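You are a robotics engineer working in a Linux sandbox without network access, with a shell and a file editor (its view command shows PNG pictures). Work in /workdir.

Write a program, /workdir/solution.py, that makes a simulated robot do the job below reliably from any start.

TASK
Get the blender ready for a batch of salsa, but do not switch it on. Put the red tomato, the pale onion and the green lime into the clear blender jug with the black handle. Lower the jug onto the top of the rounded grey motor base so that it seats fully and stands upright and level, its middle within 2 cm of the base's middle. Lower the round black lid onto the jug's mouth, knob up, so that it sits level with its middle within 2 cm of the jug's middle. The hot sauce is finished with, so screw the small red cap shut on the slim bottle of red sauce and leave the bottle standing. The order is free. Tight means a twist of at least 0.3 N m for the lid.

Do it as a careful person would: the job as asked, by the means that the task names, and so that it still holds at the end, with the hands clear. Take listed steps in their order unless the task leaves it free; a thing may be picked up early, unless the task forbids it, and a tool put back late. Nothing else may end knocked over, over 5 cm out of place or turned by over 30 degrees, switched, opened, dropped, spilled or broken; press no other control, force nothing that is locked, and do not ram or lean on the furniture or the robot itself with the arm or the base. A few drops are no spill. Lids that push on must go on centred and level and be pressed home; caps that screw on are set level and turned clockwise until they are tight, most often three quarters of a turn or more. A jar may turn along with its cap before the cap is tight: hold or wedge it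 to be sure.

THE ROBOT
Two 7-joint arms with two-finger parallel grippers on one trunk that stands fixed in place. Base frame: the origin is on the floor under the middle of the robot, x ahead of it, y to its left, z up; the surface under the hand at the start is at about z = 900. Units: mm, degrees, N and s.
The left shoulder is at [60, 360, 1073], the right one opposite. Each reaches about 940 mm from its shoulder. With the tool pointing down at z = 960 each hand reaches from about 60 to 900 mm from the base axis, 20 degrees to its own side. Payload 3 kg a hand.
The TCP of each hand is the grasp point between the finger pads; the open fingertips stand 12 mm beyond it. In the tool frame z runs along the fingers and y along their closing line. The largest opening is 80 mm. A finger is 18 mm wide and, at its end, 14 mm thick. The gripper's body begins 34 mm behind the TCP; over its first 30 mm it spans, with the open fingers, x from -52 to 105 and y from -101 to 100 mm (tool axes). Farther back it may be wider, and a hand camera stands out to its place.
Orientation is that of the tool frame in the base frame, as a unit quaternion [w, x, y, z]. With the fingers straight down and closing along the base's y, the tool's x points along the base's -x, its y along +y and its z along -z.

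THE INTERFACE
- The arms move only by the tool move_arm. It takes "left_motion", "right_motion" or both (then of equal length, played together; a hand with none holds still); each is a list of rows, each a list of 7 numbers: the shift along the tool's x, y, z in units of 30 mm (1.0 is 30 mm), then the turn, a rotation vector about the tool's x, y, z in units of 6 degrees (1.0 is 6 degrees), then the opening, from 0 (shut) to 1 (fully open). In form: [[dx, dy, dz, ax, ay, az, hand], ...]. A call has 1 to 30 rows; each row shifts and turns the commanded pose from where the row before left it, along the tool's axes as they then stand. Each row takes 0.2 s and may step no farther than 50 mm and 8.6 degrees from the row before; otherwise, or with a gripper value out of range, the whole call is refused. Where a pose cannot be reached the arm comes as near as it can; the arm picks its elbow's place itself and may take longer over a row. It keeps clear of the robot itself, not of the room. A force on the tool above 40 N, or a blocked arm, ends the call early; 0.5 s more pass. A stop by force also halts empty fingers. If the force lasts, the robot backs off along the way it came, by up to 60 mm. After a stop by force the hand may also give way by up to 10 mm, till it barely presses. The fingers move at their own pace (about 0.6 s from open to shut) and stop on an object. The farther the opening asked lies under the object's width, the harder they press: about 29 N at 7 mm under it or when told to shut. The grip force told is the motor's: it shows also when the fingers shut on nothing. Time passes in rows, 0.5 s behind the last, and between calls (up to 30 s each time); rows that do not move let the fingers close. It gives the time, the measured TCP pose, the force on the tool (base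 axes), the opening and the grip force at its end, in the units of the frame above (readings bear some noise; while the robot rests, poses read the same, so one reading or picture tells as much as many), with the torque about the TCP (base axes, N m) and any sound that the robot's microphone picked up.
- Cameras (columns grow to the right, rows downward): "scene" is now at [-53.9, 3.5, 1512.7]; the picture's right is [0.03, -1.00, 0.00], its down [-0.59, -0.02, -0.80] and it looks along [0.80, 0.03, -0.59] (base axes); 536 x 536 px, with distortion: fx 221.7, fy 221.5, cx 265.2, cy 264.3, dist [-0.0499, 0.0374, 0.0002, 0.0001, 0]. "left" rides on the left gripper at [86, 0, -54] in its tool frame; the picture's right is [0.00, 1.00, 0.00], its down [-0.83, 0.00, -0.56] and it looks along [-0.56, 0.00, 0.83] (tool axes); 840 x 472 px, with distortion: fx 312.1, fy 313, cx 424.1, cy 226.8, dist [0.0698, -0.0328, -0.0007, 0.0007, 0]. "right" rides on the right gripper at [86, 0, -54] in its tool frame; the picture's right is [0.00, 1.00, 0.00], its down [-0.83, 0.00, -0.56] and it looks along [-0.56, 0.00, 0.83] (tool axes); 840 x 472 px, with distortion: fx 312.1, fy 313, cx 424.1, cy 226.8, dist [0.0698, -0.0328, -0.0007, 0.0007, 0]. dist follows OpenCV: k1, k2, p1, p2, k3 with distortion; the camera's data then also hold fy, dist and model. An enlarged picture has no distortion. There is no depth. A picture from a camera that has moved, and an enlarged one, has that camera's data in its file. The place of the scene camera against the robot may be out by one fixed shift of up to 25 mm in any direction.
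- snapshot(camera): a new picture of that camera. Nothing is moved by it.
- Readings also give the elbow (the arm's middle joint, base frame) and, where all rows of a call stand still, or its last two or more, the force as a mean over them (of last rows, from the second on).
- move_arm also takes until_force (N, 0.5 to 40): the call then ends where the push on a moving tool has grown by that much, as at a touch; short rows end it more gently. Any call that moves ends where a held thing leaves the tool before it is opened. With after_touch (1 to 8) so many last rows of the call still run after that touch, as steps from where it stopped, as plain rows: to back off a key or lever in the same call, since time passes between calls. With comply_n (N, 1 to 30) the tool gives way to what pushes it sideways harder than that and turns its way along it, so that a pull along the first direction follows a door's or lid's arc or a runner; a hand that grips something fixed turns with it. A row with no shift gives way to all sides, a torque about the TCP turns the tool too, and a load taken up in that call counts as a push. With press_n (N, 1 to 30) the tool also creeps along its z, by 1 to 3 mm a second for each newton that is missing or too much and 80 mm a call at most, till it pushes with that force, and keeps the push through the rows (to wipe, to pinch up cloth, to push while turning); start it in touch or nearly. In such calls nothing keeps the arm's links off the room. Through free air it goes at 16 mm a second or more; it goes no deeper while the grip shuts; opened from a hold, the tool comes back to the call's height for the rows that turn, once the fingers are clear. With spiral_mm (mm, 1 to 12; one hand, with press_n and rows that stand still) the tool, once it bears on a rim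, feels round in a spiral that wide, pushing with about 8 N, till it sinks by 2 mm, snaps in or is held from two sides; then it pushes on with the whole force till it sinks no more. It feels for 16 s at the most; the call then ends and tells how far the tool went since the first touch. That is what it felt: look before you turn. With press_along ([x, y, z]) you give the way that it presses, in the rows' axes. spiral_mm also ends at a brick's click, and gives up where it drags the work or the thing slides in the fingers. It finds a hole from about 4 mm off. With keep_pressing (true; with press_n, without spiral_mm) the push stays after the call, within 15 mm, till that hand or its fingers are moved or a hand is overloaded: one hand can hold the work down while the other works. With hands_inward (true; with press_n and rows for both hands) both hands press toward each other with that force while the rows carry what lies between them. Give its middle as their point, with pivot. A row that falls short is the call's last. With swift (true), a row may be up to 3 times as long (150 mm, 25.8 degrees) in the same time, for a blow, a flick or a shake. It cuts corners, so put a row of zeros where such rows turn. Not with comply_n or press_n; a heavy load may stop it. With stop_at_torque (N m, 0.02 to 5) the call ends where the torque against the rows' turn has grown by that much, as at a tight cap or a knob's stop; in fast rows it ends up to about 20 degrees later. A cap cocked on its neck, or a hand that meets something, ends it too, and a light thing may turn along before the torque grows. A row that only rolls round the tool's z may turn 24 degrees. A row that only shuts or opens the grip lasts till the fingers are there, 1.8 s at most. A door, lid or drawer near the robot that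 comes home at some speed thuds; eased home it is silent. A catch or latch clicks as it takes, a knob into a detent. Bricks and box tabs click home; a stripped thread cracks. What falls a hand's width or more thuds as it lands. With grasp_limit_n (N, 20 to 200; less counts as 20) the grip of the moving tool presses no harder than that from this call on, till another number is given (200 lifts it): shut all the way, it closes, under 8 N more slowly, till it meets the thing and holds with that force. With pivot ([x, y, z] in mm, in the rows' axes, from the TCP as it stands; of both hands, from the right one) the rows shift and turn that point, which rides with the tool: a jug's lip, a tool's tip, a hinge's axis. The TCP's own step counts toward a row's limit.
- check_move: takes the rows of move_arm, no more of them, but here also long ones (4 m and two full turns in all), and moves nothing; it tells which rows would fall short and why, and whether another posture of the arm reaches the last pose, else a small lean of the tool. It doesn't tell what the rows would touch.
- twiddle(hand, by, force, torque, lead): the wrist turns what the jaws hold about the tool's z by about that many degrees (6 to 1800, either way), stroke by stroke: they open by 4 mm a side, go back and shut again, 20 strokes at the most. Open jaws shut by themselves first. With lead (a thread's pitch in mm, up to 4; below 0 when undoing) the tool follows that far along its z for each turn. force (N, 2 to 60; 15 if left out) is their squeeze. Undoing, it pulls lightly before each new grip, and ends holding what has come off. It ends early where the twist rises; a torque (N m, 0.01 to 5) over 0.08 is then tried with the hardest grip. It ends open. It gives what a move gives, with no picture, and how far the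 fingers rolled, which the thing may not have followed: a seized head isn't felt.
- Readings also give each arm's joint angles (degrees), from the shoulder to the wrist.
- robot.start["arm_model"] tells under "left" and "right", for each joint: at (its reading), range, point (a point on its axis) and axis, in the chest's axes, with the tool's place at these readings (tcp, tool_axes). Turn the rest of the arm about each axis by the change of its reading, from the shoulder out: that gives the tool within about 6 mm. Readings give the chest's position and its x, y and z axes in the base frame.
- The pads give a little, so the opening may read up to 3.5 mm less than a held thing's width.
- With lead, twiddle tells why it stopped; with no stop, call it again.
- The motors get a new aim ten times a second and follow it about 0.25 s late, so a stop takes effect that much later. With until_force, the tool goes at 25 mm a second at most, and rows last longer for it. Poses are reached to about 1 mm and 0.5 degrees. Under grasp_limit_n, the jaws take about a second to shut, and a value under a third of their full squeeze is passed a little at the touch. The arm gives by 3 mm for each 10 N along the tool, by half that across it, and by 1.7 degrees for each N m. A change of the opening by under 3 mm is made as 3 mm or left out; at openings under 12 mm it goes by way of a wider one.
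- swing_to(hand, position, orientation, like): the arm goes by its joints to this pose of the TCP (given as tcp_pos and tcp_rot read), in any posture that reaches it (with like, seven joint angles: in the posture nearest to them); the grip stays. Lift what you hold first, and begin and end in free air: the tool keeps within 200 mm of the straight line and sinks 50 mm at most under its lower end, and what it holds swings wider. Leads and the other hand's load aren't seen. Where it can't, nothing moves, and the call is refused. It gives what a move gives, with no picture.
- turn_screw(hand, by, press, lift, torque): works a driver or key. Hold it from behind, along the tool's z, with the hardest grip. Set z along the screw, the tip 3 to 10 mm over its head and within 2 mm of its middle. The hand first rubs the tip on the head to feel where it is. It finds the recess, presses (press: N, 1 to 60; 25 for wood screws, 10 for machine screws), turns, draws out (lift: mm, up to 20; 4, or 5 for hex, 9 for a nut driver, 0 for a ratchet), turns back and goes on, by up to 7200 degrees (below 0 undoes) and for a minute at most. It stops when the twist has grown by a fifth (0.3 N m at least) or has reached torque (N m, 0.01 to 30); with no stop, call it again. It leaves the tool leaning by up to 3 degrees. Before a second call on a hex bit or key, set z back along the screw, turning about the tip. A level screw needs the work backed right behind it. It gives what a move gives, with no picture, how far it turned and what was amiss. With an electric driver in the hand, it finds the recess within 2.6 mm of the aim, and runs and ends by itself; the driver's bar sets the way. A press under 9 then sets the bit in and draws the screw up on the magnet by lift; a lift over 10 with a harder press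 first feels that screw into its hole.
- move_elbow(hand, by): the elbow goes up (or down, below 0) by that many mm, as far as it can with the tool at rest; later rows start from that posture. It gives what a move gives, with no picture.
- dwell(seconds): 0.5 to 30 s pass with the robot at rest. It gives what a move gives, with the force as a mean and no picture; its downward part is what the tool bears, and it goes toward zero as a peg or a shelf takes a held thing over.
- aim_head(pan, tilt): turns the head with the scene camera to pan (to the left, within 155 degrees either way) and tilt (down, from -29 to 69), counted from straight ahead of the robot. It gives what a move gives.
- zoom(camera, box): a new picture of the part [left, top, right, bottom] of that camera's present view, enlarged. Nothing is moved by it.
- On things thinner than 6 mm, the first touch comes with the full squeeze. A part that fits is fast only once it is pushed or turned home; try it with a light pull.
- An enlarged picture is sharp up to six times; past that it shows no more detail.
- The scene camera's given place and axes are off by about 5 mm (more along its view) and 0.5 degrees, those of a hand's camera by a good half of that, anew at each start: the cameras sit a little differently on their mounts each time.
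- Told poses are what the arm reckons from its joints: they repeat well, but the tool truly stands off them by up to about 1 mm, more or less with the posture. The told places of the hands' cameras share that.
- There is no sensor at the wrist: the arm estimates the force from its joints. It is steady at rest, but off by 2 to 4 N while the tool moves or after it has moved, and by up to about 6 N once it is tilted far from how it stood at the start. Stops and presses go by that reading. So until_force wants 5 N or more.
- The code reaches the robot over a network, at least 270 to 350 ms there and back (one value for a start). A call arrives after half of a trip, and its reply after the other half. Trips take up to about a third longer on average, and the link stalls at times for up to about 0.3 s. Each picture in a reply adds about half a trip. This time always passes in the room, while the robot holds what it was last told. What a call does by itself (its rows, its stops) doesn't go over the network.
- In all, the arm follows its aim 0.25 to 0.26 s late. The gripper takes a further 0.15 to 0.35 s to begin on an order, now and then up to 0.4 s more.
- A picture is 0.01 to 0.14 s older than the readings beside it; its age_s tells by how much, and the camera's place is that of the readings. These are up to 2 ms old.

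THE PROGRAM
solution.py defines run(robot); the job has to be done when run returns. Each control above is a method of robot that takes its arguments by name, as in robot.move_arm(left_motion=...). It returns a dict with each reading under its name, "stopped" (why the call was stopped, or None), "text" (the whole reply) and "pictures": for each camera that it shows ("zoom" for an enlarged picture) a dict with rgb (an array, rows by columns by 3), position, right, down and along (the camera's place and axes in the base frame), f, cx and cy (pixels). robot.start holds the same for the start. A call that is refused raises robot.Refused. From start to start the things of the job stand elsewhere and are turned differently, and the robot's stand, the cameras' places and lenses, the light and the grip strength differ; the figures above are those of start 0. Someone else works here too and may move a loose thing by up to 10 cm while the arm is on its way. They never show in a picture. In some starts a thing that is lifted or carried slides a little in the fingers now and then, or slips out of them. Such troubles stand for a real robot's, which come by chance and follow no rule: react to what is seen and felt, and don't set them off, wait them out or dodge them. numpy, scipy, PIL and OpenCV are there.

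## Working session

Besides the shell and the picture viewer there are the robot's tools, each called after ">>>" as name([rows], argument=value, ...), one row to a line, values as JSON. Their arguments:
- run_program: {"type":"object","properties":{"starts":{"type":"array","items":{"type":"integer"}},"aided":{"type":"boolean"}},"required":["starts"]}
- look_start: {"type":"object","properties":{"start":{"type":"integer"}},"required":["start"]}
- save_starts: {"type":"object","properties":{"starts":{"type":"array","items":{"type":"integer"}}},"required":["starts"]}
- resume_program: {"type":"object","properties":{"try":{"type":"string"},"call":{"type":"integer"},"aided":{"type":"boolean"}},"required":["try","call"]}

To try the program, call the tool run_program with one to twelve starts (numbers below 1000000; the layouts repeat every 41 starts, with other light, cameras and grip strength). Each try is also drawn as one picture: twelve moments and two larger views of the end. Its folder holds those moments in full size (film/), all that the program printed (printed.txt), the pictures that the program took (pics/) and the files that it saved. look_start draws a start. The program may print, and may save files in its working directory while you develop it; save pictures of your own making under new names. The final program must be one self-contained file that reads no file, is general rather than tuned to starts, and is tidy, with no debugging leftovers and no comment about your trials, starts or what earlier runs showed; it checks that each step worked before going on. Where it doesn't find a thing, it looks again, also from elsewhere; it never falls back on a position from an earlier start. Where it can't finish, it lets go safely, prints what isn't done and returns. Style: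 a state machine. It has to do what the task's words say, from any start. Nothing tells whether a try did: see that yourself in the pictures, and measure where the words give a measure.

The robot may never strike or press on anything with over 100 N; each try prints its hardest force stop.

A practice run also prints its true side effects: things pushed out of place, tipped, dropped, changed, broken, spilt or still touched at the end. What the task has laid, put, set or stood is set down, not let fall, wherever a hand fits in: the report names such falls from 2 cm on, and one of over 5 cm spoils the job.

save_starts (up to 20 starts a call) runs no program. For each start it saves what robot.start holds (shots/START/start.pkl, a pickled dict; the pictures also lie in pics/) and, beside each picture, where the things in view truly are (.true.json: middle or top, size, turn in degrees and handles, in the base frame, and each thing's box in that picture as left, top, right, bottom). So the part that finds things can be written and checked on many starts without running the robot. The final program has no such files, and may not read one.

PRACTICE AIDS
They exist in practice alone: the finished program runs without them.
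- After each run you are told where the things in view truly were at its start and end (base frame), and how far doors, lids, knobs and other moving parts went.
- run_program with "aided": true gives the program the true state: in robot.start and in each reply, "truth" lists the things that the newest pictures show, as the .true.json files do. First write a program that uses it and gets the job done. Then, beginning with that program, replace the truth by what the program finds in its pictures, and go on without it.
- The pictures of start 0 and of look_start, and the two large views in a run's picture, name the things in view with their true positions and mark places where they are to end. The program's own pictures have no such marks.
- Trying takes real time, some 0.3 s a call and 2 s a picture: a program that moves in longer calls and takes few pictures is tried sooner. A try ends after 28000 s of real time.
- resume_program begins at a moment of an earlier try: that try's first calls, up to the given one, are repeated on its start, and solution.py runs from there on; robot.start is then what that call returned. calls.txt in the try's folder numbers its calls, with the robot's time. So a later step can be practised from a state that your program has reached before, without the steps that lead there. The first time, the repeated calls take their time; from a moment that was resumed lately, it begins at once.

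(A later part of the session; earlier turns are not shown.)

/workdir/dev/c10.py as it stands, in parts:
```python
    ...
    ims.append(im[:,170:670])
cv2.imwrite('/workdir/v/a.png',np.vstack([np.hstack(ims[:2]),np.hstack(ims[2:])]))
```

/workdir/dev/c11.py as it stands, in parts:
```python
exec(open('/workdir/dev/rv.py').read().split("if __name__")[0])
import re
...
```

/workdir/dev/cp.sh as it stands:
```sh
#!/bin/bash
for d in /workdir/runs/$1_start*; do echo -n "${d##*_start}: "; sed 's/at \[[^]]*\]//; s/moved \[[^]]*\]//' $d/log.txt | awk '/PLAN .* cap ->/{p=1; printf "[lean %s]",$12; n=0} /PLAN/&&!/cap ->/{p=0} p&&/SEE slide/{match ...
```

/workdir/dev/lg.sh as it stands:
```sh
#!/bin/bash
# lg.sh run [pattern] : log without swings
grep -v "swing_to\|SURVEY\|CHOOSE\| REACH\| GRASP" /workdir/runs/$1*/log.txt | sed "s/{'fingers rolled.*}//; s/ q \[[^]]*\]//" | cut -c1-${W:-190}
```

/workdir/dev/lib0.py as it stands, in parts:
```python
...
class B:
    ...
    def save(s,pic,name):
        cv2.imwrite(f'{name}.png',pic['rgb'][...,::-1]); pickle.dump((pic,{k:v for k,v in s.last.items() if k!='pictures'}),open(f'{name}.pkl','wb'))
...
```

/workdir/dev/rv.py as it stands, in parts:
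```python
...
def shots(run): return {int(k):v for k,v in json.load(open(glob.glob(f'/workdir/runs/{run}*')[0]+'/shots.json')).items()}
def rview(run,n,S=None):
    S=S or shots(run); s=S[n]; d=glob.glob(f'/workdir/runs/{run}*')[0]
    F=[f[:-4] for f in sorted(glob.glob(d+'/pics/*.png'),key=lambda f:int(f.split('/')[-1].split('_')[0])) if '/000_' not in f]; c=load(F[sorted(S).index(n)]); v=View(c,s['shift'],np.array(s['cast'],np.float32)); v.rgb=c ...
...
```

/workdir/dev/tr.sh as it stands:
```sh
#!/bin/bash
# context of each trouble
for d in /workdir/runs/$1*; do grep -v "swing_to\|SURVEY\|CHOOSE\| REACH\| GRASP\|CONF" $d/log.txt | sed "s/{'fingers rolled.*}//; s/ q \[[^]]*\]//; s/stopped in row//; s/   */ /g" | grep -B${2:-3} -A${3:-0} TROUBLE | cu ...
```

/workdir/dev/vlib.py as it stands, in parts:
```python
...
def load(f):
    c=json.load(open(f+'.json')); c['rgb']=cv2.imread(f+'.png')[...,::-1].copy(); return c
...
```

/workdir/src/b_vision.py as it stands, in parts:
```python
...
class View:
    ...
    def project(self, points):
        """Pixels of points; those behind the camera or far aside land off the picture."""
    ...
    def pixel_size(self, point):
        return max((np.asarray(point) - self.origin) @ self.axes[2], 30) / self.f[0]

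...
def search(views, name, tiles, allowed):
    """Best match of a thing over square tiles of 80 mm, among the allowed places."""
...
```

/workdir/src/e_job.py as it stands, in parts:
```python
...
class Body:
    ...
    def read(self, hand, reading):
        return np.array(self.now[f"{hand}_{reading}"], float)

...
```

>>> resume_program(try="039_start20", call=165, aided=true)

```text
start 20: the program ran to its end; ended at 391 s after 25 calls; force stops 0; side effects: hot sauce/cap is still touched; picture: runs/041_start20/film.png
truly, at the start (base frame, mm): tomato middle [451.0, -173.0, 925.0], turned 5.0 degrees; blender jug middle [795.0, 233.0, 1003.0], turned -90.0 degrees; onion middle [394.0, 140.0, 939.0], turned 155.0 degrees; lime middle [409.0, 7.0, 923.0], turned 9.0 degrees; blender middle [678.0, -29.0, 975.0], turned -91.0 degrees; blender lid middle [431.0, 319.0, 919.0], turned 87.0 degrees; hot sauce bottle middle [493.0, -27.0, 991.0], turned -23.0 degrees; microwave time dial middle [383.0, 462.0, 1057.0], turned to 0.0 degrees (shut 0.0, open 330.0); blender drive middle [678.0, -29.0, 1046.0], turned to -0.0 degrees (shut 0.0, open 180.0); blender speed dial middle [585.0, -28.0, 985.0], turned to 0.0 degrees (shut 0.0, open 120.0)
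truly, at the end (base frame, mm): tomato middle [700.0, -50.0, 1163.0], turned 167.0 degrees; blender jug middle [678.0, -58.0, 1153.0], turned -91.0 degrees; onion middle [661.0, -44.0, 1119.0], turned -24.0 degrees; lime middle [708.0, -8.0, 1135.0], turned 152.0 degrees; blender middle [678.0, -29.0, 975.0], turned -91.0 degrees; blender lid middle [679.0, -34.0, 1262.0], turned 75.0 degrees; hot sauce bottle middle [368.0, 109.0, 991.0], turned -22.0 degrees; lid middle [401.0, -2.0, 1134.0], turned -90.0 degrees; blender speed dial middle [585.0, -28.0, 985.0], turned to 0.0 degrees (shut 0.0, open 120.0); blender drive middle [678.0, -29.0, 1046.0], turned to 0.0 degrees (shut 0.0, open 180.0); microwave time dial middle [383.0, 462.0, 1057.0], turned to 0.0 degrees (shut 0.0, open 330.0)
truly, parts that move: microwave time dial turns from 0 (shut) to 330 (open) degrees: 0 at the start, 0 to 0 on the way, 0 at the end; blender drive turns from 0 (shut) to 180 (open) degrees: -0 at the start, -0 to -0 on the way, 0 at the end; blender speed dial turns from 0 (shut) to 120 (open) degrees: 0 at the start, 0 to 0 on the way, 0 at the end
0 372.5 [413.3, -40.7, 1147.7] 26.6 38.3 None [([413.0, -40.0, 1139.0], 1)]
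1 374.0 [411.4, -37.5, 1147.0] 26.6 37.2 None [([411.0, -36.0, 1139.0], 1)]
2 375.6 [410.9, -34.1, 1146.2] 26.6 37.8 None [([411.0, -33.0, 1138.0], 1)]
3 377.2 [409.4, -30.8, 1146.3] 26.6 37.8 None [([410.0, -30.0, 1138.0], 1)]
4 378.8 [408.8, -27.5, 1145.1] 26.6 37.6 None [([409.0, -27.0, 1137.0], 1)]
5 380.4 [407.7, -23.8, 1145.1] 26.6 37.8 None [([408.0, -23.0, 1137.0], 1)]
6 382.0 [406.3, -20.5, 1144.2] 26.6 37.7 None [([406.0, -20.0, 1136.0], 1)]
7 383.6 [405.3, -16.8, 1144.0] 26.6 37.8 None [([406.0, -16.0, 1135.0], 1)]
8 385.1 [403.8, -13.5, 1143.2] 26.6 38.0 None [([404.0, -13.0, 1134.0], 1)]
9 386.7 [403.4, -10.0, 1143.2] 26.6 38.3 None [([404.0, -9.0, 1134.0], 1)]
10 388.3 [401.6, -6.2, 1142.3] 26.6 37.7 None [([402.0, -5.0, 1134.0], 1)]
11 389.9 [401.3, -3.1, 1142.3] 26.6 38.1 None [([401.0, -2.0, 1134.0], 1)]
```

```bash
cd /workdir && cat > solution.py <<'E'
import numpy as np
from scipy.spatial.transform import Rotation
def run(robot):
    r=robot.move_arm(right_motion=[[0,0,0,0,0,0,52/80]])
    def go(p,n,g):
        nonlocal r
        R=Rotation.from_quat(np.roll(r['right_tcp_rot'],-1)).as_matrix()
        d=(np.array(p)-r['right_tcp_pos'])@R/30/n
        r=robot.move_arm(right_motion=[[*d,0,0,0,g]]*n)
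        t=robot.snapshot(camera='right')
        c=[x for x in t.get('truth',[]) if x['name']=='lid']
        print(r['clock'],r['right_tcp_pos'],r['right_opening'],r['right_grip_force'],r['right_ft_force'],r['stopped'],[(x['centre'],x.get('tilt')) for x in c])
    go([650.7,-150.2,914.8],2,52/80)
    go([650.7,-150.2,914.8],3,0)
    go([650.7,-150.7,938],3,0)
    go([466.2,-215.4,1171],16,0)
    go([365.5,109.5,1122],17,0)
    go([466.2,-215.4,1171],17,0)
    go([365.5,109.5,1122],17,0)
E
```

```text
(no output)
```

>>> resume_program(try="039_start20", call=160, aided=true)

```text
start 20: the program ran to its end; ended at 386 s after 15 calls; force stops 0; side effects: none; picture: runs/042_start20/film.png
truly, at the start (base frame, mm): tomato middle [451.0, -173.0, 925.0], turned 5.0 degrees; blender jug middle [795.0, 233.0, 1003.0], turned -90.0 degrees; onion middle [394.0, 140.0, 939.0], turned 155.0 degrees; lime middle [409.0, 7.0, 923.0], turned 9.0 degrees; blender middle [678.0, -29.0, 975.0], turned -91.0 degrees; blender lid middle [431.0, 319.0, 919.0], turned 87.0 degrees; hot sauce bottle middle [493.0, -27.0, 991.0], turned -23.0 degrees; microwave time dial middle [383.0, 462.0, 1057.0], turned to 0.0 degrees (shut 0.0, open 330.0); blender drive middle [678.0, -29.0, 1046.0], turned to -0.0 degrees (shut 0.0, open 180.0); blender speed dial middle [585.0, -28.0, 985.0], turned to 0.0 degrees (shut 0.0, open 120.0)
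truly, at the end (base frame, mm): tomato middle [700.0, -50.0, 1163.0], turned 167.0 degrees; blender jug middle [678.0, -58.0, 1153.0], turned -91.0 degrees; onion middle [661.0, -44.0, 1119.0], turned -24.0 degrees; lime middle [708.0, -8.0, 1135.0], turned 152.0 degrees; blender middle [678.0, -29.0, 975.0], turned -91.0 degrees; blender lid middle [679.0, -34.0, 1262.0], turned 75.0 degrees; hot sauce bottle middle [368.0, 109.0, 991.0], turned -22.0 degrees; blender speed dial middle [585.0, -28.0, 985.0], turned to 0.0 degrees (shut 0.0, open 120.0); lid middle [389.0, -134.0, 909.0], turned -145.0 degrees; blender drive middle [678.0, -29.0, 1046.0], turned to 0.0 degrees (shut 0.0, open 180.0); microwave time dial middle [383.0, 462.0, 1057.0], turned to 0.0 degrees (shut 0.0, open 330.0); microwave start button middle [392.0, 440.0, 949.0], slid to -0.0 (shut 0.0, open 2.0); microwave stop button middle [392.0, 484.0, 949.0], slid to -0.0 (shut 0.0, open 2.0)
truly, parts that move: microwave time dial turns from 0 (shut) to 330 (open) degrees: 0 at the start, 0 to 0 on the way, 0 at the end; blender drive turns from 0 (shut) to 180 (open) degrees: -0 at the start, -0 to -0 on the way, 0 at the end; blender speed dial turns from 0 (shut) to 120 (open) degrees: 0 at the start, 0 to 0 on the way, 0 at the end; microwave start button slides from 0 (shut) to 2 (open) mm: -0 at the start, -0 to -0 on the way, -0 at the end; microwave stop button slides from 0 (shut) to 2 (open) mm: -0 at the start, -0 to -0 on the way, -0 at the end; right steel cupboard sliding door slides from 0 (shut) to 440 (open) mm: 0 at the start, 0 to 0 on the way, 0 at the end; microwave door turns from 0 (shut) to 100 (open) degrees: 0 at the start, 0 to 0 on the way, 0 at the end; microwave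 turntable turns from 0 (shut) to 90 (open) degrees: 0 at the start, 0 to 0 on the way, 0 at the end
362.6 [650.7, -150.6, 915.2] 51.7 0.1 [-0.5, -0.6, 0.9] None [([650.0, -150.0, 909.0], 0)]
365.0 [650.7, -150.1, 915.4] 26.6 37.8 [-0.5, -0.3, 1.5] None [([651.0, -150.0, 909.0], 0)]
367.0 [650.6, -150.0, 937.2] 26.6 38.8 [-0.4, 0.2, 0.3] None [([651.0, -150.0, 931.0], 0)]
371.5 [465.1, -214.5, 1170.2] 26.6 37.9 [0.4, -0.2, 0.5] None [([465.0, -215.0, 1164.0], 0)]
375.4 [392.7, 20.5, 1135.4] 0.0 28.6 [-1.6, -0.6, -0.5] stopped in row 13 (right hand): the held thing left the tool; the commanded pose is now the measured one [([389.0, -134.0, 909.0], 0)]
380.2 [466.1, -215.6, 1172.0] 0.0 28.7 [-0.8, 0.6, 0.9] None [([389.0, -134.0, 909.0], 0)]
385.0 [365.6, 109.8, 1120.3] 0.0 28.9 [-1.3, -1.0, 0.7] None [([389.0, -134.0, 909.0], 0)]
```

```bash
cd /workdir && W=175 dev/lg.sh 039_start22 | awk '/cap -> bottle/{f=1} f' | grep -v -E "^ *[0-9]+ +[0-9.]+ +move_arm" | head -50; dev/cp.sh 039
```

```text
174  373.1 PLAN jug cap -> bottle right cost 27 lean -12.0 place [ 797.1 -251.8  917.1] end [ 513.9 -109.6 1100.1] cpu 3
178  383.5   SEE cap top 0.84 at [ 800.5 -251.8  900. ] moved [3.4 0.  0. ] err [ 0.5 -1.8  0. ] tilt 0
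180  387.6   SEE cap top 0.84 at [ 800.2 -252.8  900. ] moved [-0.3 -1.   0. ] err [ 0.2 -2.8  0. ] tilt 0
182  390.4   SEE cap top 0.80 at [ 800.  -252.5  900. ] moved [-0.3  0.3  0. ] err [-0.  -2.5  0. ] tilt 0
183  393.3 CARRY
185  394.7   SEE slide cap 0.82 drop 0.0 belief err [-0.4 -1.6 -0.3] tilt 1
187  399.1   SEE slide cap 0.86 drop 1.0 belief err [-0.9 -2.1  1.8] tilt 0
189  402.7   SEE slide cap 0.85 drop 1.5 belief err [-0.2 -1.6  1. ] tilt 0
189  402.7 SEAT
190  402.7   SEE neck 0.60 at [ 514.  -109.8  900. ] moved [ 0.2 -0.2  0. ] err [ 1.  -0.8  0. ] tilt 0
301  547.2 TROUBLE seat the cap did not find its seat
301  547.2 RECOVER
312  567.6   FOUND lid[3 1 0] jug[3 0 0] base[-2 -1  0] bottle[ 1 -1  0] cap@[ 796 -250  900] lost set()
312  567.6   CONF lid 0.00 lid 0.00 jug 0.62 jug 0.58 bottle 0.34 bottle 0.56 cap 0.71 cap 0.78
312  567.6 PLAN jug cap -> bottle right cost 28 lean -12.0 place [ 796.3 -249.8  917.1] end [ 514.  -109.8 1100.1] cpu 2
316  576.9   SEE cap top 0.84 at [ 796.8 -250.1  900. ] moved [ 0.5 -0.3  0. ] err [ 0.8 -2.1  0. ] tilt 0
318  580.8   SEE cap top 0.84 at [ 796.5 -250.1  900. ] moved [-0.3  0.   0. ] err [ 0.5 -2.1  0. ] tilt 0
320  583.7   SEE cap top 0.81 at [ 795.7 -250.8  900. ] moved [-0.8 -0.8  0. ] err [-0.3 -2.8  0. ] tilt 0
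321  586.2 CARRY
323  587.6   SEE slide cap 0.83 drop 0.0 belief err [ 0.2 -1.7 -0.6] tilt 0
325  591.4   SEE slide cap 0.86 drop -1.0 belief err [ 0.1 -1.  -1.2] tilt 1
327  595.3   SEE slide cap 0.85 drop -1.0 belief err [-0.1 -1.3 -1.6] tilt 0
327  595.3 SEAT
328  595.3   SEE neck 0.59 at [ 513.9 -109.8  900. ] moved [-0.2  0.   0. ] err [ 0.9 -0.8  0. ] tilt 0
330  600.8 RELEASE
333  604.7   SEE cap top 0.87 at [ 513.1 -112.  1072. ] moved [-0.7 -2.2  0. ] err [ 0.1 -2.   1. ] tilt 0
337  609.5   FOUND lid[3 1 0] jug[3 0 0] base[-2 -1  0] bottle[1 0 0] lost set()
337  609.5   CONF lid 0.00 lid 0.00 jug 0.62 jug 0.59 bottle 0.34 bottle 0.57
337  609.5 PLAN jug bottle -> held left cost 8 lean None place [ 513.5 -104.8  987. ] end None cpu 1
343  621.5   SEE bottle side 0.48 at [ 513.6 -107.2  900. ] moved [-0.3  2.6  0. ] err [0.6 2.8 0. ] tilt 0
345  625.5   SEE bottle side 0.40 at [ 514.  -107.6  900. ] moved [0.3 1.8 0. ] err [1.  2.4 0. ] tilt 0
347  628.5   SEE bottle side 0.34 at [ 514.9 -107.6  900. ] moved [0.8 1.8 0. ] err [1.9 2.4 0. ] tilt 0
348  631.5 SCREW
351  635.6   SEE cap on 0.79 at [ 515.5 -110.6  900. ] moved [ 0.5 -1.3  0. ] err [ 1.5 -0.6  0. ] tilt 0
353  638.5   SEE cap on 0.82 at [ 515.  -110.6  900. ] moved [-0.5  0.   0. ] err [ 1.  -0.6  0. ] tilt 0
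355  640.6   SEE cap on 0.80 at [ 515.2 -110.3  900. ] moved [0.3 0.3 0. ] err [ 1.2 -0.3  0. ] tilt 0
357  679.7     twiddle right [ 516.7 -111.2 1084.1] op 41.9 gf 0.0 F [-2.  -0.6  0. ]  the twist at the wrist rose to the torque asked for  ['fingers rolled: 251.0', 'strokes:
360  683.3   SEE cap on 0.79 at [ 515.4 -119.2  900. ] moved [ 0.2 -8.9  0. ] err [ 1.4 -6.2  1. ] tilt 4
371  702.2   FOUND lid[3 1 0] jug[3 0 0] base[-2 -1  0] bottle[  2 -15   0] lost set()
371  702.2   CONF lid 0.00 lid 0.00 jug 0.63 jug 0.60 bottle 0.30 bottle 0.52
371  702.2 PLAN jug bottle -> home right cost 21 lean -33.0 place [ 515.4 -119.2 1069. ] end [ 897.1 -225.  1069. ] cpu 2
375  712.5   SEE cap on 0.72 at [ 513.6 -106.3  900. ] moved [-1.8 13.   0. ] err [ 0.6 -2.3  0. ] tilt 0
377  716.6   SEE cap on 0.61 at [ 514.3 -103.1  900. ] moved [2.6 8.6 0. ] err [1.3 0.9 0. ] tilt 0
379  719.5   SEE cap on 0.69 at [517.  -94.9 900. ] moved [ 5.4 16.3  0. ] err [4.  9.1 0. ] tilt 0
379  719.5 TROUBLE reach the bottle is not where it was expected
379  719.5 RECOVER
386  729.7   FOUND lid[3 1 0] jug[3 0 0] base[-2 -1  0] bottle[0 0 0] lost set()
386  729.7   CONF lid 0.00 lid 0.00 jug 0.64 jug 0.59 bottle 0.31 bottle 0.55
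386  729.7 PLAN jug bottle -> home right cost 24 lean -33.0 place [ 512.8 -104.4 1069. ] end [ 907.1 -225.  1069. ] cpu 2
390  739.5   SEE cap on 0.70 at [ 512.3 -104.7  900. ] moved [-0.5 -0.3  0. ] err [-0.7 -0.7  0. ] tilt 0
17: [lean -25.0] held [1.1 1.1 0.8] neck 0.63 [1.3 1.3 0. ] pokes 1 
18: [lean -25.0] held [ 0.3 -0.3 -0.8] neck 0.55 [ 0.3 -0.5  0. ] pokes 1 
19: [lean -25.0] held [-0.7  1.8 -0.9] neck 0.59 [-0.6  0.7  0. ] pokes 4 
20: [lean -25.0][lean 12.0][lean -12.0] held [0.4 1.4 0.2] neck 0.56 [0.5 1.5 0. ] pokes 37 [lean -25.0] held [-0.2  0.5  1. ] neck 0.56 [0.  1.4 0. ] pokes 37 [lean -25.0] held [-0.7 -0.8 -0.2] neck 0.56 [ 0.  -0.8  0. ] pokes 37 [lean -25.0] held [ 0.3 -0.1  0. ] neck 0.55 [ 0.2 -0.5  0. ] pokes 37 
21: [lean 0.0] held [-0.   0.3  1.1] neck 0.55 [-0.1 -0.6  0. ] pokes 1 
22: [lean -12.0] held [-0.2 -1.6  1. ] neck 0.60 [ 1.  -0.8  0. ] pokes 37 [lean -12.0] held [-0.1 -1.3 -1.6] neck 0.59 [ 0.9 -0.8  0. ] pokes 1 
23: [lean -25.0] held [ 0.2 -1.1 -0.1] neck 0.64 [0.4 0.4 0. ] pokes 1 
24: [lean 0.0] held [ 0.6 -0.3 -0.4] neck 0.51 [-0.9  0.1  0. ] pokes 1 
25: [lean -25.0] held [-0.1 -2.5 -0.5] neck 0.58 [ 0.8 -1.1  0. ] pokes 2 
26: [lean -12.0] held [ 0.9 -0.5 -0.1] neck 0.53 [ 0.8 -0.7  0. ] pokes 1 
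27: [lean -25.0] held [-0.4 -0.7  0.2] neck 0.62 [-0.4 -0.3  0. ] pokes 1 
28: [lean -12.0] held [ 1.  -1.   0.8] neck 0.54 [ 0.2 -1.5  0. ] pokes 1 
```

```bash
cd /workdir && W=190 dev/tr.sh 039_start28 9
```

```text
28|  15 62.4 SEE bottle 0.45 at [ 634.3 -263.3 900. ] moved [-0.5 0. 0. ] err [ 0.3 -2.3 0. ] tilt 0
28|  16 65.2 move_arm right [ 635.5 -262.8 1069.5] op 21.3 gf 24.0 F [-0.7 -0.4 -0.1] 
28|  16 65.2 CARRY
28|  17 66.7 move_arm right [ 634.8 -263.9 1091.4] op 20.9 gf 24.1 F [1.2 0.9 0.9] 
28|  18 68.1 move_arm right [ 581.6 -269.8 1091.7] op 20.9 gf 23.9 F [ 0.7 0.7 -1.9] 
28|  19 70.8 move_arm right [ 415.9 -219.9 1093.9] op 20.9 gf 24.2 F [ 0.7 0.3 -0.9] 
28|  19 70.8 LOWER
28|  20 72.1 move_arm right [ 415.5 -219.6 1093.9] op 20.9 gf 24.5 F [ 0.3 0.1 -0.7] 2 (right hand): the force on the tool changed by as much as was asked; the commanded pose now l 
28|  21 73.4 move_arm right [ 415.8 -219.6 1093.7] op 20.9 gf 23.9 F [ 0.1 0.6 -1.1] 3 (right hand): the force on the tool changed by as much as was asked; the commanded pose now l 
28|  21 73.4 TROUBLE lower the bottle met something on the way down
28| --
28| 128 290.5 RELEASE
28| 129 292.9 move_arm right [ 633.9 -263.5 1068.8] op 55.9 gf 0.0 F [-1. -0.1 0. ] 
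28| 130 295.1 move_arm right [ 641.8 -273.1 1127.6] op 55.9 gf 0.2 F [-0.5 0.1 -0.9] 
28| 131 295.1 SEE cap on 0.68 at [ 634.5 -263.1 900. ] moved [0. 0.4 0. ] err [ 1.5 -2.1 0. ] tilt 0
28| 134 302.1 move_arm right [ 309.8 -329.9 1400.2] op 79.8 gf 0.0 F [-0.1 0.1 -0.7] 
28| 136 302.1 FOUND tomato[-1 -1 0] lime[-3 1 0] onion[-2 0 0] lid[-2 0 0] jug[1 0 0] bottle[ 1 -2 0] base[0 0 0] lost set()
28| 136 302.1 PLAN cap jug -> base left cost 34 lean -20.0 place [ 784.5 114.6 1084.6] end [ 660.7 -87.6 1234.6] cpu 5
28| 140 316.0 move_arm left [ 761. 94.3 1169. ] op 39.9 gf 0.2 F [-1.8 0.4 -1.6] 
28| 141 316.0 SEE jug rim E 0.04 at [819. 73.8 900. ] moved [-8.2 10.2 0. ] err [54.1 48.8 0. ] tilt 0
28| 141 316.0 TROUBLE reach the jug is not where it was expected
```

```bash
cd /workdir && W=200 dev/lg.sh 039_start28 | sed -n 8,48p; python3 -c "
import json
s=json.load(open('runs/039_start28/shots.json'))
for k in s:
    if int(k)<45: print(k,s[k]['hand'],s[k]['pos'],s[k]['truth'].get('hot sauce bottle'))
"; W=150 dev/lg.sh 039_start22 | awk '$1>=190 && $1<=301' | grep stopped | awk '{print $5,$6,$7,$8,$9,$10,$11,$12,$13,$14,$15,$16,$17}' | head -40
```

```text
  4    6.4   SEARCH base 4 0.70 [ 618.  -140.3  900. ] true [ 620. -140.  900.]
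  4    6.4   SEARCH bottle 4 0.29 [ 631.5 -261.5  900. ] true [ 634. -261.  900.]
  4    6.4   SEARCH cap 4 0.40 [ 700.  -302.8  900. ] true None
  4    6.4   FOUND tomato[-1 -1  0] lime[-3  1  0] onion[-2  0  0] lid[-2  0  0] jug[1 0 0] bottle[-3  0  0] cap@[ 700 -303  900] lost {'base'}
  4    6.4   CONF 
  6   27.2   SEARCH base 1 0.92 [ 620.2 -140.3  900. ] true [ 620. -140.  900.]
  6   27.2   FOUND tomato[-1 -1  0] lime[-3  1  0] onion[-2  0  0] lid[-2  0  0] jug[1 0 0] bottle[-3  0  0] cap@[ 700 -303  900] base[0 0 0] lost set()
  6   27.2   CONF 
  7   30.6 PLAN cap bottle -> counter right cost 72 lean -12.0 place [ 631.5 -261.5 1069. ] end [ 415.4 -219.2 1069. ] cpu 19
 10   55.9     move_arm right [ 644.  -275.4 1156.6] op 55.9 gf 0.0 F [-1.2  0.   0.3]    
 11   55.9   SEE bottle 0.36 at [ 634.8 -263.3  900. ] moved [ 3.4 -1.8  0. ] err [ 0.8 -2.3  0. ] tilt 0
 12   59.7     move_arm right [ 638.4 -268.4 1098.4] op 55.9 gf 0.0 F [-0.4 -0.3  0.9]    
 13   59.7   SEE bottle 0.42 at [ 634.8 -263.3  900. ] moved [0. 0. 0.] err [ 0.8 -2.3  0. ] tilt 0
 14   62.4     move_arm right [ 635.4 -263.  1069.8] op 55.9 gf 0.0 F [-0.8 -0.6  0. ]    
 15   62.4   SEE bottle 0.45 at [ 634.3 -263.3  900. ] moved [-0.5  0.   0. ] err [ 0.3 -2.3  0. ] tilt 0
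 16   65.2     move_arm right [ 635.5 -262.8 1069.5] op 21.3 gf 24.0 F [-0.7 -0.4 -0.1]    
 16   65.2 CARRY
 17   66.7     move_arm right [ 634.8 -263.9 1091.4] op 20.9 gf 24.1 F [1.2 0.9 0.9]    
 18   68.1     move_arm right [ 581.6 -269.8 1091.7] op 20.9 gf 23.9 F [ 0.7  0.7 -1.9]    
 19   70.8     move_arm right [ 415.9 -219.9 1093.9] op 20.9 gf 24.2 F [ 0.7  0.3 -0.9]    
 19   70.8 LOWER
 20   72.1     move_arm right [ 415.5 -219.6 1093.9] op 20.9 gf 24.5 F [ 0.3  0.1 -0.7]  stopped in row 2 (right hand): the force on the tool changed by as much as was asked; the commanded pose now l 
 21   73.4     move_arm right [ 415.8 -219.6 1093.7] op 20.9 gf 23.9 F [ 0.1  0.6 -1.1]  stopped in row 3 (right hand): the force on the tool changed by as much as was asked; the commanded pose now l 
 21   73.4 TROUBLE lower the bottle met something on the way down
 21   73.4 RECOVER
 22   74.5     move_arm right [ 415.8 -218.8 1093.7] op 20.9 gf 23.8 F [ 0.   0.1 -0.2]    
 23   77.1     move_arm right [ 581.8 -270.8 1093.5] op 20.9 gf 23.8 F [-2.   0.   0.8]    
 24   78.6     move_arm right [ 635.5 -263.  1093.1] op 20.9 gf 23.9 F [-1.5 -0.2  3.5]    
 25   80.1     move_arm right [ 635.6 -262.7 1093.1] op 20.9 gf 23.8 F [0.2 0.6 0. ]  stopped in row 3 (right hand): the force on the tool changed by as much as was asked; the commanded pose now l  
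 26   81.8     move_arm right [ 634.5 -262.9 1093. ] op 55.9 gf 0.0 F [ 0.6  0.1 -0.2]    
 27   83.8     move_arm right [ 642.6 -272.7 1151.9] op 55.9 gf 0.1 F [ 0.   0.3 -1.3]    
 30   90.1     move_arm right [ 310.1 -330.  1400.1] op 80.2 gf 0.0 F [ 0.8  0.1 -0.2]    
 32   90.1   FOUND tomato[-1 -1  0] lime[-3  1  0] onion[-2  0  0] lid[-2  0  0] jug[1 0 0] bottle[-1 -2  0] cap@[ 700 -303  900] base[0 0 0] lost set()
 32   90.1   CONF tomato 0.67 tomato 0.73 lime 0.71 lime 0.77 onion 0.60 onion 0.51 lid 0.87 lid 0.83 jug 0.82 jug 0.73 base 0.28 base 0.93 bottle 0.00 bottle 0.51 cap 0.01 cap 0.80
 32   90.1 PLAN cap bottle -> counter right cost 76 lean -12.0 place [ 632.6 -264.7 1069. ] end [ 415.4 -219.2 1069. ] cpu 5
 34  102.0     move_arm right [ 639.  -282.1 1157.2] op 55.9 gf 0.0 F [-0.5 -0.3  1.2]    
 35  102.0   SEE bottle 0.41 at [ 633.9 -265.   900. ] moved [ 1.3 -0.3  0. ] err [-0.1 -2.   0. ] tilt 0
 36  105.8     move_arm right [ 636.  -271.  1097.7] op 55.9 gf 0.0 F [-0.9  0.7 -0.2]    
 37  105.8   SEE bottle 0.45 at [ 633.6 -265.   900. ] moved [-0.3  0.   0. ] err [-0.4 -2.   0. ] tilt 0
 38  108.5     move_arm right [ 633.5 -264.7 1069.1] op 55.9 gf 0.3 F [-1.   0.   0.5]    
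 39  108.5   SEE bottle 0.49 at [ 633.4 -264.7  900. ] moved [-0.3  0.3  0. ] err [-0.6 -1.7  0. ] tilt 0
3 left [310.1, 330.4, 1399.9] {'name': 'hot sauce bottle', 'centre': [634.0, -261.0, 991.0], 'size': [46.0, 46.0, 183.0], 'yaw': 177.0, 'tilt': 0, 'foot_top_z': [900.0, 1083.0]}
4 right [310.1, -330.1, 1400.1] {'name': 'hot sauce bottle', 'centre': [634.0, -261.0, 991.0], 'size': [46.0, 46.0, 183.0], 'yaw': 177.0, 'tilt': 0, 'foot_top_z': [900.0, 1083.0]}
6 right [556.5, -214.5, 1350.4] {'name': 'hot sauce bottle', 'centre': [634.0, -261.0, 991.0], 'size': [46.0, 46.0, 183.0], 'yaw': 177.0, 'tilt': 0, 'foot_top_z': [900.0, 1083.0]}
11 right [644.0, -275.4, 1156.6] {'name': 'hot sauce bottle', 'centre': [634.0, -261.0, 991.0], 'size': [46.0, 46.0, 183.0], 'yaw': 177.0, 'tilt': 0, 'foot_top_z': [900.0, 1083.0]}
13 right [638.4, -268.4, 1098.4] {'name': 'hot sauce bottle', 'centre': [634.0, -261.0, 991.0], 'size': [46.0, 46.0, 183.0], 'yaw': 177.0, 'tilt': 0, 'foot_top_z': [900.0, 1083.0]}
15 right [635.4, -263.0, 1069.8] {'name': 'hot sauce bottle', 'centre': [634.0, -261.0, 991.0], 'size': [46.0, 46.0, 183.0], 'yaw': 177.0, 'tilt': 0, 'foot_top_z': [900.0, 1083.0]}
31 left [310.1, 330.0, 1400.0] {'name': 'hot sauce bottle', 'centre': [634.0, -263.0, 991.0], 'size': [46.0, 46.0, 183.0], 'yaw': 175.0, 'tilt': 0, 'foot_top_z': [900.0, 1083.0]}
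32 right [310.1, -330.0, 1400.1] {'name': 'hot sauce bottle', 'centre': [634.0, -263.0, 991.0], 'size': [46.0, 46.0, 183.0], 'yaw': 175.0, 'tilt': 0, 'foot_top_z': [900.0, 1083.0]}
35 right [639.0, -282.1, 1157.2] {'name': 'hot sauce bottle', 'centre': [634.0, -263.0, 991.0], 'size': [46.0, 46.0, 183.0], 'yaw': 175.0, 'tilt': 0, 'foot_top_z': [900.0, 1083.0]}
37 right [636.0, -271.0, 1097.7] {'name': 'hot sauce bottle', 'centre': [634.0, -263.0, 991.0], 'size': [46.0, 46.0, 183.0], 'yaw': 175.0, 'tilt': 0, 'foot_top_z': [900.0, 1083.0]}
39 right [633.5, -264.7, 1069.1] {'name': 'hot sauce bottle', 'centre': [634.0, -263.0, 991.0], 'size': [46.0, 46.0, 183.0], 'yaw': 175.0, 'tilt': 0, 'foot_top_z': [900.0, 1083.0]}
[ 514.6 -109.8 1101.6] op 26.7 gf 28.6 F [-2.1 -1.5 0.5] stopped
[ 513.2 -111. 1101.4] op 26.7 gf 29.3 F [-0.4 -0.9 -0.5] stopped
[ 515. -111.3 1101.6] op 26.7 gf 28.7 F [-1.7 -1.3 1.3] stopped
[ 515.8 -109.6 1101.6] op 26.7 gf 29.1 F [-0.5 -3.3 1.2] stopped
[ 515.6 -108.5 1101.5] op 26.7 gf 29.6 F [-2.4 -1.6 1.3] stopped
[ 513.8 -107.8 1101.5] op 26.7 gf 29.1 F [-1.6 -0.8 1.5] stopped
[ 512.6 -109.1 1101.5] op 26.7 gf 29.6 F [-1.4 -1. 0. ]
[ 512. -110.9 1101.5] op 26.7 gf 28.2 F [-2.2 -2.3 0.7] stopped
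[ 513.9 -112.4 1101.8] op 26.7 gf 29.0 F [ 0.2 -1.6 -0.1]
[ 516.6 -110.4 1101.5] op 26.7 gf 29.2 F [-2.8 -1.9 0.4] stopped
[ 515.9 -108.4 1101.6] op 26.7 gf 28.8 F [-2.3 -1.6 1.2] stopped
[ 514. -107.4 1101.6] op 26.7 gf 29.2 F [-2.7 -0.4 0.1] stopped
[ 512.2 -108.6 1101.4] op 26.7 gf 28.4 F [-0.9 -2. 1.3] stopped
[ 513.7 -111.7 1101.8] op 26.7 gf 28.2 F [-1. -0.4 1.3] stopped
[ 515.7 -112.1 1101.7] op 26.7 gf 28.9 F [-2.4 -1.3 -0.6] stopped
[ 517.8 -109.9 1101.6] op 26.7 gf 29.0 F [-1.7 -0.7 1.7] stopped
[ 516.6 -107.2 1101.5] op 26.7 gf 29.0 F [-0.5 -2.9 -0.6] stopped
[ 513.1 -106.7 1101.6] op 26.7 gf 29.2 F [-1.8 -2.1 1.4] stopped
[ 512. -109.5 1103.7] op 26.5 gf 29.4 F [-2.2 -2. 1.2] stopped
[ 509.8 -111.6 1103.6] op 26.5 gf 28.6 F [-2.5 -2.1 0.9] stopped
[ 511.2 -112.3 1103.6] op 26.5 gf 29.2 F [-2.5 -1.1 2.3] stopped
[ 513.7 -113.5 1103.6] op 26.5 gf 29.1 F [-0.5 -1.2 0.9] stopped
[ 514.9 -113.1 1103.3] op 26.5 gf 28.8 F [-1.1 -0.9 -0.2] stopped
[ 516.8 -112.6 1103.6] op 26.5 gf 29.2 F [-1.5 0.3 1. ]
[ 517.7 -111.1 1103.5] op 26.5 gf 28.8 F [-1.1 -1.2 1. ]
[ 517.5 -108.5 1103.5] op 26.5 gf 29.3 F [ 0.1 -2.1 0.9]
[ 517.9 -107.4 1103.5] op 26.5 gf 28.9 F [-0.3 0.1 1.1] stopped
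[ 515. -105.2 1103.5] op 26.5 gf 29.3 F [-1.5 -0.4 0.3] stopped
[ 514. -106.8 1103.6] op 26.5 gf 29.4 F [-1.7 -0.3 1.5] stopped
[ 511.8 -107.7 1103.7] op 26.5 gf 28.8 F [-0.8 0.2 -0.9] stopped
[ 510.7 -108.9 1103.6] op 26.5 gf 29.2 F [-2.2 -1.2 1.1] stopped
[ 512.2 -113.3 1103.5] op 26.5 gf 29.3 F [-2.4 -1.6 1.2] stopped
[ 516.7 -114. 1103.6] op 26.5 gf 29.0 F [-2.5 -2. 0.6] stopped
[ 518.6 -109.4 1103.5] op 26.5 gf 29.0 F [-1. -1.5 1.1] stopped
[ 516.4 -105.7 1103.6] op 26.5 gf 28.7 F [-1.7 -0.4 1.4] stopped
[ 512.4 -105.5 1103.8] op 26.5 gf 28.5 F [-0.3 -1.3 1.1] stopped
[ 510.1 -110.2 1103.5] op 26.5 gf 28.9 F [-0.3 -0.8 0.8] stopped
```

```bash
cd /workdir && cat dev/rv.py; ls runs/039_start20/pics/*.png | wc -l; ls runs/039_start20/pics/*.png | tail -32 | xargs -n1 basename | tr '\n' ' '; grep snapshot runs/039_start20/calls.txt | awk '{printf "%s ",$1}'; nproc; free -g | head -2
```

```text
exec(open('/workdir/dev/vlib.py').read())
import glob
def shots(run): return {int(k):v for k,v in json.load(open(glob.glob(f'/workdir/runs/{run}*')[0]+'/shots.json')).items()}
def rview(run,n,S=None):
    S=S or shots(run); s=S[n]; d=glob.glob(f'/workdir/runs/{run}*')[0]
    F=[f[:-4] for f in sorted(glob.glob(d+'/pics/*.png'),key=lambda f:int(f.split('/')[-1].split('_')[0])) if '/000_' not in f]; c=load(F[sorted(S).index(n)]); v=View(c,s['shift'],np.array(s['cast'],np.float32)); v.rgb=c['rgb']; v.T=s['truth']; v.s=s; return v
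def draw(v,name,place,yaw,col=(0,255,255),im=None):
    im=v.rgb[...,::-1].copy() if im is None else im
    for c,w,cl in (SHAPES[name] if isinstance(name,str) else name):
        P,_=v.outline(place+cl@spin(UP,yaw).T,48)
        for u in v.project(P): cv2.circle(im,(int(round(u[0])),int(round(u[1]))),1,col,-1)
    return im
if __name__=='__main__':
    run,name=sys.argv[1:3]; ims=[]
    for n in map(int,sys.argv[3:]):
        v=rview(run,n); p=true_place(v.T,name)
        im=v.rgb[...,::-1].copy() if p is None else draw(v,name,p,v.T[NAMES[name]]['yaw'])
        cv2.putText(im,str(n),(5,20),0,.7,(0,255,255),2); ims.append(im)
    sheet(ims,2)
115
517_left.png 518_right.png 523_right.png 526_right.png 528_right.png 531_right.png 533_right.png 535_right.png 536_right.png 660_left.png 661_right.png 667_right.png 669_right.png 671_right.png 674_right.png 676_right.png 678_right.png 679_right.png 804_left.png 805_right.png 806_left.png 807_right.png 808_left.png 809_right.png 810_left.png 811_right.png 814_left.png 816_left.png 818_left.png 826_left.png 831_left.png 832_right.png 3 4 9 11 13 16 18 20 23 26 27 28 32 36 37 40 42 44 50 54 57 58 62 64 66 72 76 80 81 85 87 89 96 100 104 105 110 112 114 117 119 122 127 131 132 135 137 139 147 151 152 156 158 160 163 165 173 174 178 180 182 185 192 193 198 200 202 205 207 209 210 332 333 337 339 341 344 346 348 349 470 471 476 478 480 483 485 487 488 609 610 615 617 619 622 624 626 627 749 750 751 752 753 754 755 756 759 761 763 771 775 776 2
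               total        used        free      shared  buff/cache   available
Mem:               3           0           3           0           0           3
```

```bash
cd /workdir && cat > dev/crop.py <<'E'
import sys; exec(open('/workdir/dev/rv.py').read().split("if __name__")[0])
def crop(v,p,half=30,size=200):
    u=v.project(np.array(p,float)); r=half/v.pixel_size(p)
    M=np.array([[2*r/size,0,u[0]-r],[0,2*r/size,u[1]-r]])
    return cv2.warpAffine(v.rgb[...,::-1].copy(),M,(size,size),flags=cv2.INTER_CUBIC|cv2.WARP_INVERSE_MAP)
def tile(ims,n):
    while len(ims)%n: ims.append(ims[0]*0)
    cv2.imwrite('/workdir/v/a.png',np.vstack([np.hstack(ims[i:i+n]) for i in range(0,len(ims),n)]))
if __name__=='__main__':
    ims=[]
    for a in sys.argv[2:]:
        run,ns=a.split(':'); S=shots(run)
        for n in map(int,ns.split(',')):
            v=rview(run,n,S); t=v.T.get(sys.argv[1])
            if t is None: continue
            im=crop(v,t['centre']); cv2.putText(im,f"{n} t{t['tilt']}",(3,14),0,.5,(0,255,255),1); ims.append(im)
    tile(ims,6)
E
python3 dev/crop.py lid 039_start20:156,158,160,178,180,182,198,200,202,337,339,341,476,478,480,205,344,207
```

```text
(no output)
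```

View /workdir/v/a.png

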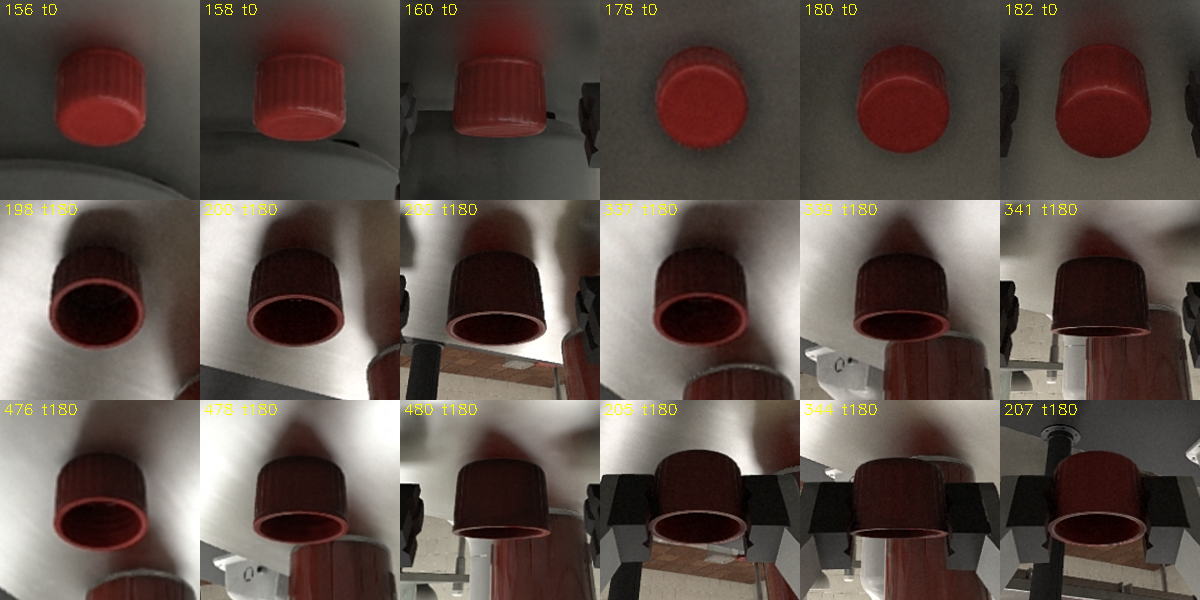

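```bash
cd /workdir && for d in runs/039_start*; do stat -c '%y %n' $d/log.txt; done | cut -c12-19,36-; grep -h -A3 "bottle.*-> \(counter\|home\)" runs/03[89]*/log.txt >/dev/null; python3 - <<'E'
import glob,re
for f in sorted(glob.glob('/workdir/runs/0[23][0-9]*/log.txt')):
    L=open(f).read().split('\n'); name=None; out=[]
    for i,l in enumerate(L):
        m=re.search(r'PLAN \w+ (\w+) -> (\w+)',l)
        if m: name=m[1]; cur=[]
        if name=='bottle' and l.strip().endswith('RELEASE'):
            m=re.search(r'\[\s*([-\d.]+)\s+([-\d.]+)\s+([-\d.]+)\s*\] op ([\d.]+)',L[i-1]); out.append((m[3],m[4]))
    if out: print(f.split('/')[3],out)
E
```

```text
15:24:18 runs/039_start17/log.txt
15:26:32 runs/039_start18/log.txt
15:23:35 runs/039_start19/log.txt
15:53:24 runs/039_start20/log.txt
15:26:42 runs/039_start21/log.txt
15:37:26 runs/039_start22/log.txt
15:22:00 runs/039_start23/log.txt
15:24:02 runs/039_start24/log.txt
15:27:17 runs/039_start25/log.txt
15:21:57 runs/039_start26/log.txt
15:27:38 runs/039_start27/log.txt
15:29:04 runs/039_start28/log.txt
020_start4 [('1069.4', '22.0'), ('1069.', '26.8')]
025_start0 [('1069.6', '21.8'), ('1069.1', '26.6')]
025_start10 [('1069.5', '21.5'), ('1069.4', '26.6')]
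025_start7 [('1069.3', '21.5'), ('1069.1', '26.6')]
025_start8 [('1068.7', '21.3'), ('1069.3', '27.0')]
025_start9 [('1068.4', '21.4'), ('1068.9', '26.9')]
038_start10 [('1069.4', '21.5'), ('1069.3', '27.0')]
038_start13 [('1068.9', '21.2'), ('1068.9', '26.9')]
038_start7 [('1068.9', '21.8'), ('1069.8', '27.0')]
039_start20 [('1068.6', '21.9'), ('1069.3', '21.9')]
039_start21 [('1069.6', '21.8'), ('1069.6', '26.9')]
039_start22 [('1069.6', '21.7'), ('1069.5', '26.7')]
039_start25 [('1069.2', '21.8'), ('1068.8', '26.6')]
039_start27 [('1070.2', '21.1'), ('1070.1', '26.9')]
039_start28 [('1069.5', '22.0'), ('1069.6', '27.0')]
```

```bash
cd /workdir && W=130 dev/lg.sh 039_start28 | sed -n 49,60p; for r in 039_start20 039_start21 039_start22 039_start25 039_start27 038_start7 038_start10 038_start13; do W=130 dev/lg.sh $r | awk '/bottle -> counter/{f=1} f&&/CARRY/{print p; getline; print; getline; print; exit} {p=$0}'; done; ls runs/039_start28/film
```

```text
 40  111.0     move_arm right [ 633.6 -264.9 1069.4] op 22.0 gf 24.2 F [-0.8  0.1  0.5]    
 40  111.0 CARRY
 41  112.4     move_arm right [ 633.9 -264.7 1091.4] op 22.0 gf 23.4 F [-0.5  0.6 -3.5]    
 42  113.5     move_arm right [ 633.2 -264.7 1092.5] op 22.0 gf 23.9 F [-0.3  0.7 -3.9]    
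 43  116.7     move_arm right [ 415.  -219.4 1093.5] op 22.0 gf 23.5 F [-0.3 -0.1 -3.6]    
 43  116.7 LOWER
 44  119.5     move_arm right [ 415.7 -219.  1069.5] op 22.0 gf 24.3 F [-0.3  0.2 -2.1]  stopped in row 10 (right hand): the force
 44  119.5 RELEASE
 45  121.2     move_arm right [ 415.8 -219.1 1069.7] op 55.9 gf 0.1 F [-0.3  0.4  0.3]    
 46  123.5     move_arm right [ 419.1 -231.8 1128.4] op 55.9 gf 0.0 F [ 0.  1. -1.]    
 47  123.5   SEE bottle 0.42 at [ 414.3 -219.5  900. ] moved [-1.1 -0.4  0. ] err [-0.7 -2.5  0. ] tilt 0
 49  128.6     move_arm right [ 309.9 -329.8 1399.6] op 79.8 gf 0.0 F [0.  0.7 0.6]    
140  308.7     move_arm left [ 491.   -26.  1068.9] op 21.9 gf 37.7 F [-0.6  1.  -0.3]    
141  310.1     move_arm left [ 490.8  -26.2 1091.1] op 21.9 gf 38.3 F [ 0.2  1.2 -1.9]    
142  311.2     move_arm left [ 490.7  -29.  1093.1] op 21.9 gf 38.4 F [ 0.2  1.5 -1.7]    
140  304.6     move_arm right [ 794.6 -248.7 1069.6] op 21.8 gf 41.5 F [0.7 1.  0. ]    
141  306.1     move_arm right [ 794.3 -249.7 1090.3] op 21.8 gf 41.5 F [ 0.   1.1 -3.1]    
142  308.4     move_arm right [ 680.4 -264.7 1143.7] op 21.8 gf 42.2 F [ 0.7  2.  -3.4]    
161  350.1     move_arm right [ 907.6 -224.7 1069.3] op 21.7 gf 28.5 F [-2.3 -1.6 -0.8]    
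162  351.6     move_arm right [ 907.  -225.2 1090.8] op 21.7 gf 28.9 F [-1.1 -1.3 -4.7]    
163  353.9     move_arm right [ 795.4 -243.4 1142.6] op 21.7 gf 29.5 F [-1.  -0.4 -3.4]    
145  309.4     move_arm right [ 595.7 -233.4 1069. ] op 21.8 gf 43.2 F [-1.   2.8 -1. ]    
146  310.7     move_arm right [ 595.6 -233.2 1090.8] op 21.8 gf 42.7 F [-2.2  2.8 -4.6]    
147  313.5     move_arm right [ 409.8 -277.1 1093.2] op 21.8 gf 43.0 F [ 0.3  1.8 -3.7]    
144  316.9     move_arm right [ 651.9 -265.6 1070.2] op 21.1 gf 39.7 F [-0.6  0.4  0.7]    
145  318.4     move_arm right [ 651.8 -265.4 1091.2] op 21.1 gf 40.0 F [-1.1  1.4 -3.5]    
146  319.9     move_arm right [ 601.6 -272.7 1093. ] op 21.1 gf 39.8 F [-1.4  0.8 -2.5]    
 13   53.3     move_arm right [ 805.9 -169.7 1068.8] op 21.8 gf 43.7 F [0.2 1.4 0. ]    
 14   54.8     move_arm right [ 806.1 -169.6 1090.5] op 21.8 gf 43.5 F [-0.2  0.7 -2.9]    
 15   58.0     move_arm right [ 617.2 -216.9 1142.6] op 21.8 gf 44.5 F [ 0.9  0.7 -3.2]    
 16   63.3     move_arm right [ 692.9 -303.5 1069.4] op 21.5 gf 37.4 F [-0.3 -2.8  0.7]    
 17   64.8     move_arm right [ 692.6 -302.7 1090.6] op 21.5 gf 37.8 F [-0.7 -1.7 -0.9]    
 18   66.8     move_arm right [ 579.8 -313.6 1092.8] op 21.5 gf 37.8 F [ 0.7 -2.3 -1.2]    
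138  299.1     move_arm right [ 635.8 -233.8 1068.8] op 21.2 gf 35.1 F [ 1.  -0.1  0.4]    
139  300.7     move_arm right [ 635.7 -233.6 1090.9] op 21.2 gf 34.4 F [-0.8  0.2 -1.3]    
140  302.9     move_arm right [ 525.9 -257.8 1093.7] op 21.2 gf 35.2 F [ 0.5  0.7 -2.9]    
00_0s.png
01_60s.png
02_77s.png
03_106s.png
04_135s.png
05_163s.png
06_203s.png
07_263s.png
08_336s.png
09_418s.png
10_489s.png
11_578s.png
```

```bash
cd /workdir && python3 - <<'E'
from PIL import Image
a=[Image.open(f'runs/039_start28/film/{n}.png') for n in ('01_60s','02_77s')]
print(a[0].size)
im=Image.new('RGB',(1200,600))
for i,x in enumerate(a):
    w,h=x.size; im.paste(x.crop((w*.45,h*.25,w*.95,h*.75)).resize((600,600),Image.LANCZOS),(600*i,0))
im.save('v/b.png')
E
python3 - <<'E'
import sys; sys.argv=['x']
exec(open('/workdir/dev/crop.py').read().split("\nif __name__")[0])
ims=[]
for run,ns in (('039_start28',(15,39)),):
    S=shots(run)
    for n in ns:
        v=rview(run,n,S); ims.append(v.rgb[...,::-1][:, 120:720])
tile(ims,2)
E
```

```text
(640, 400)
```

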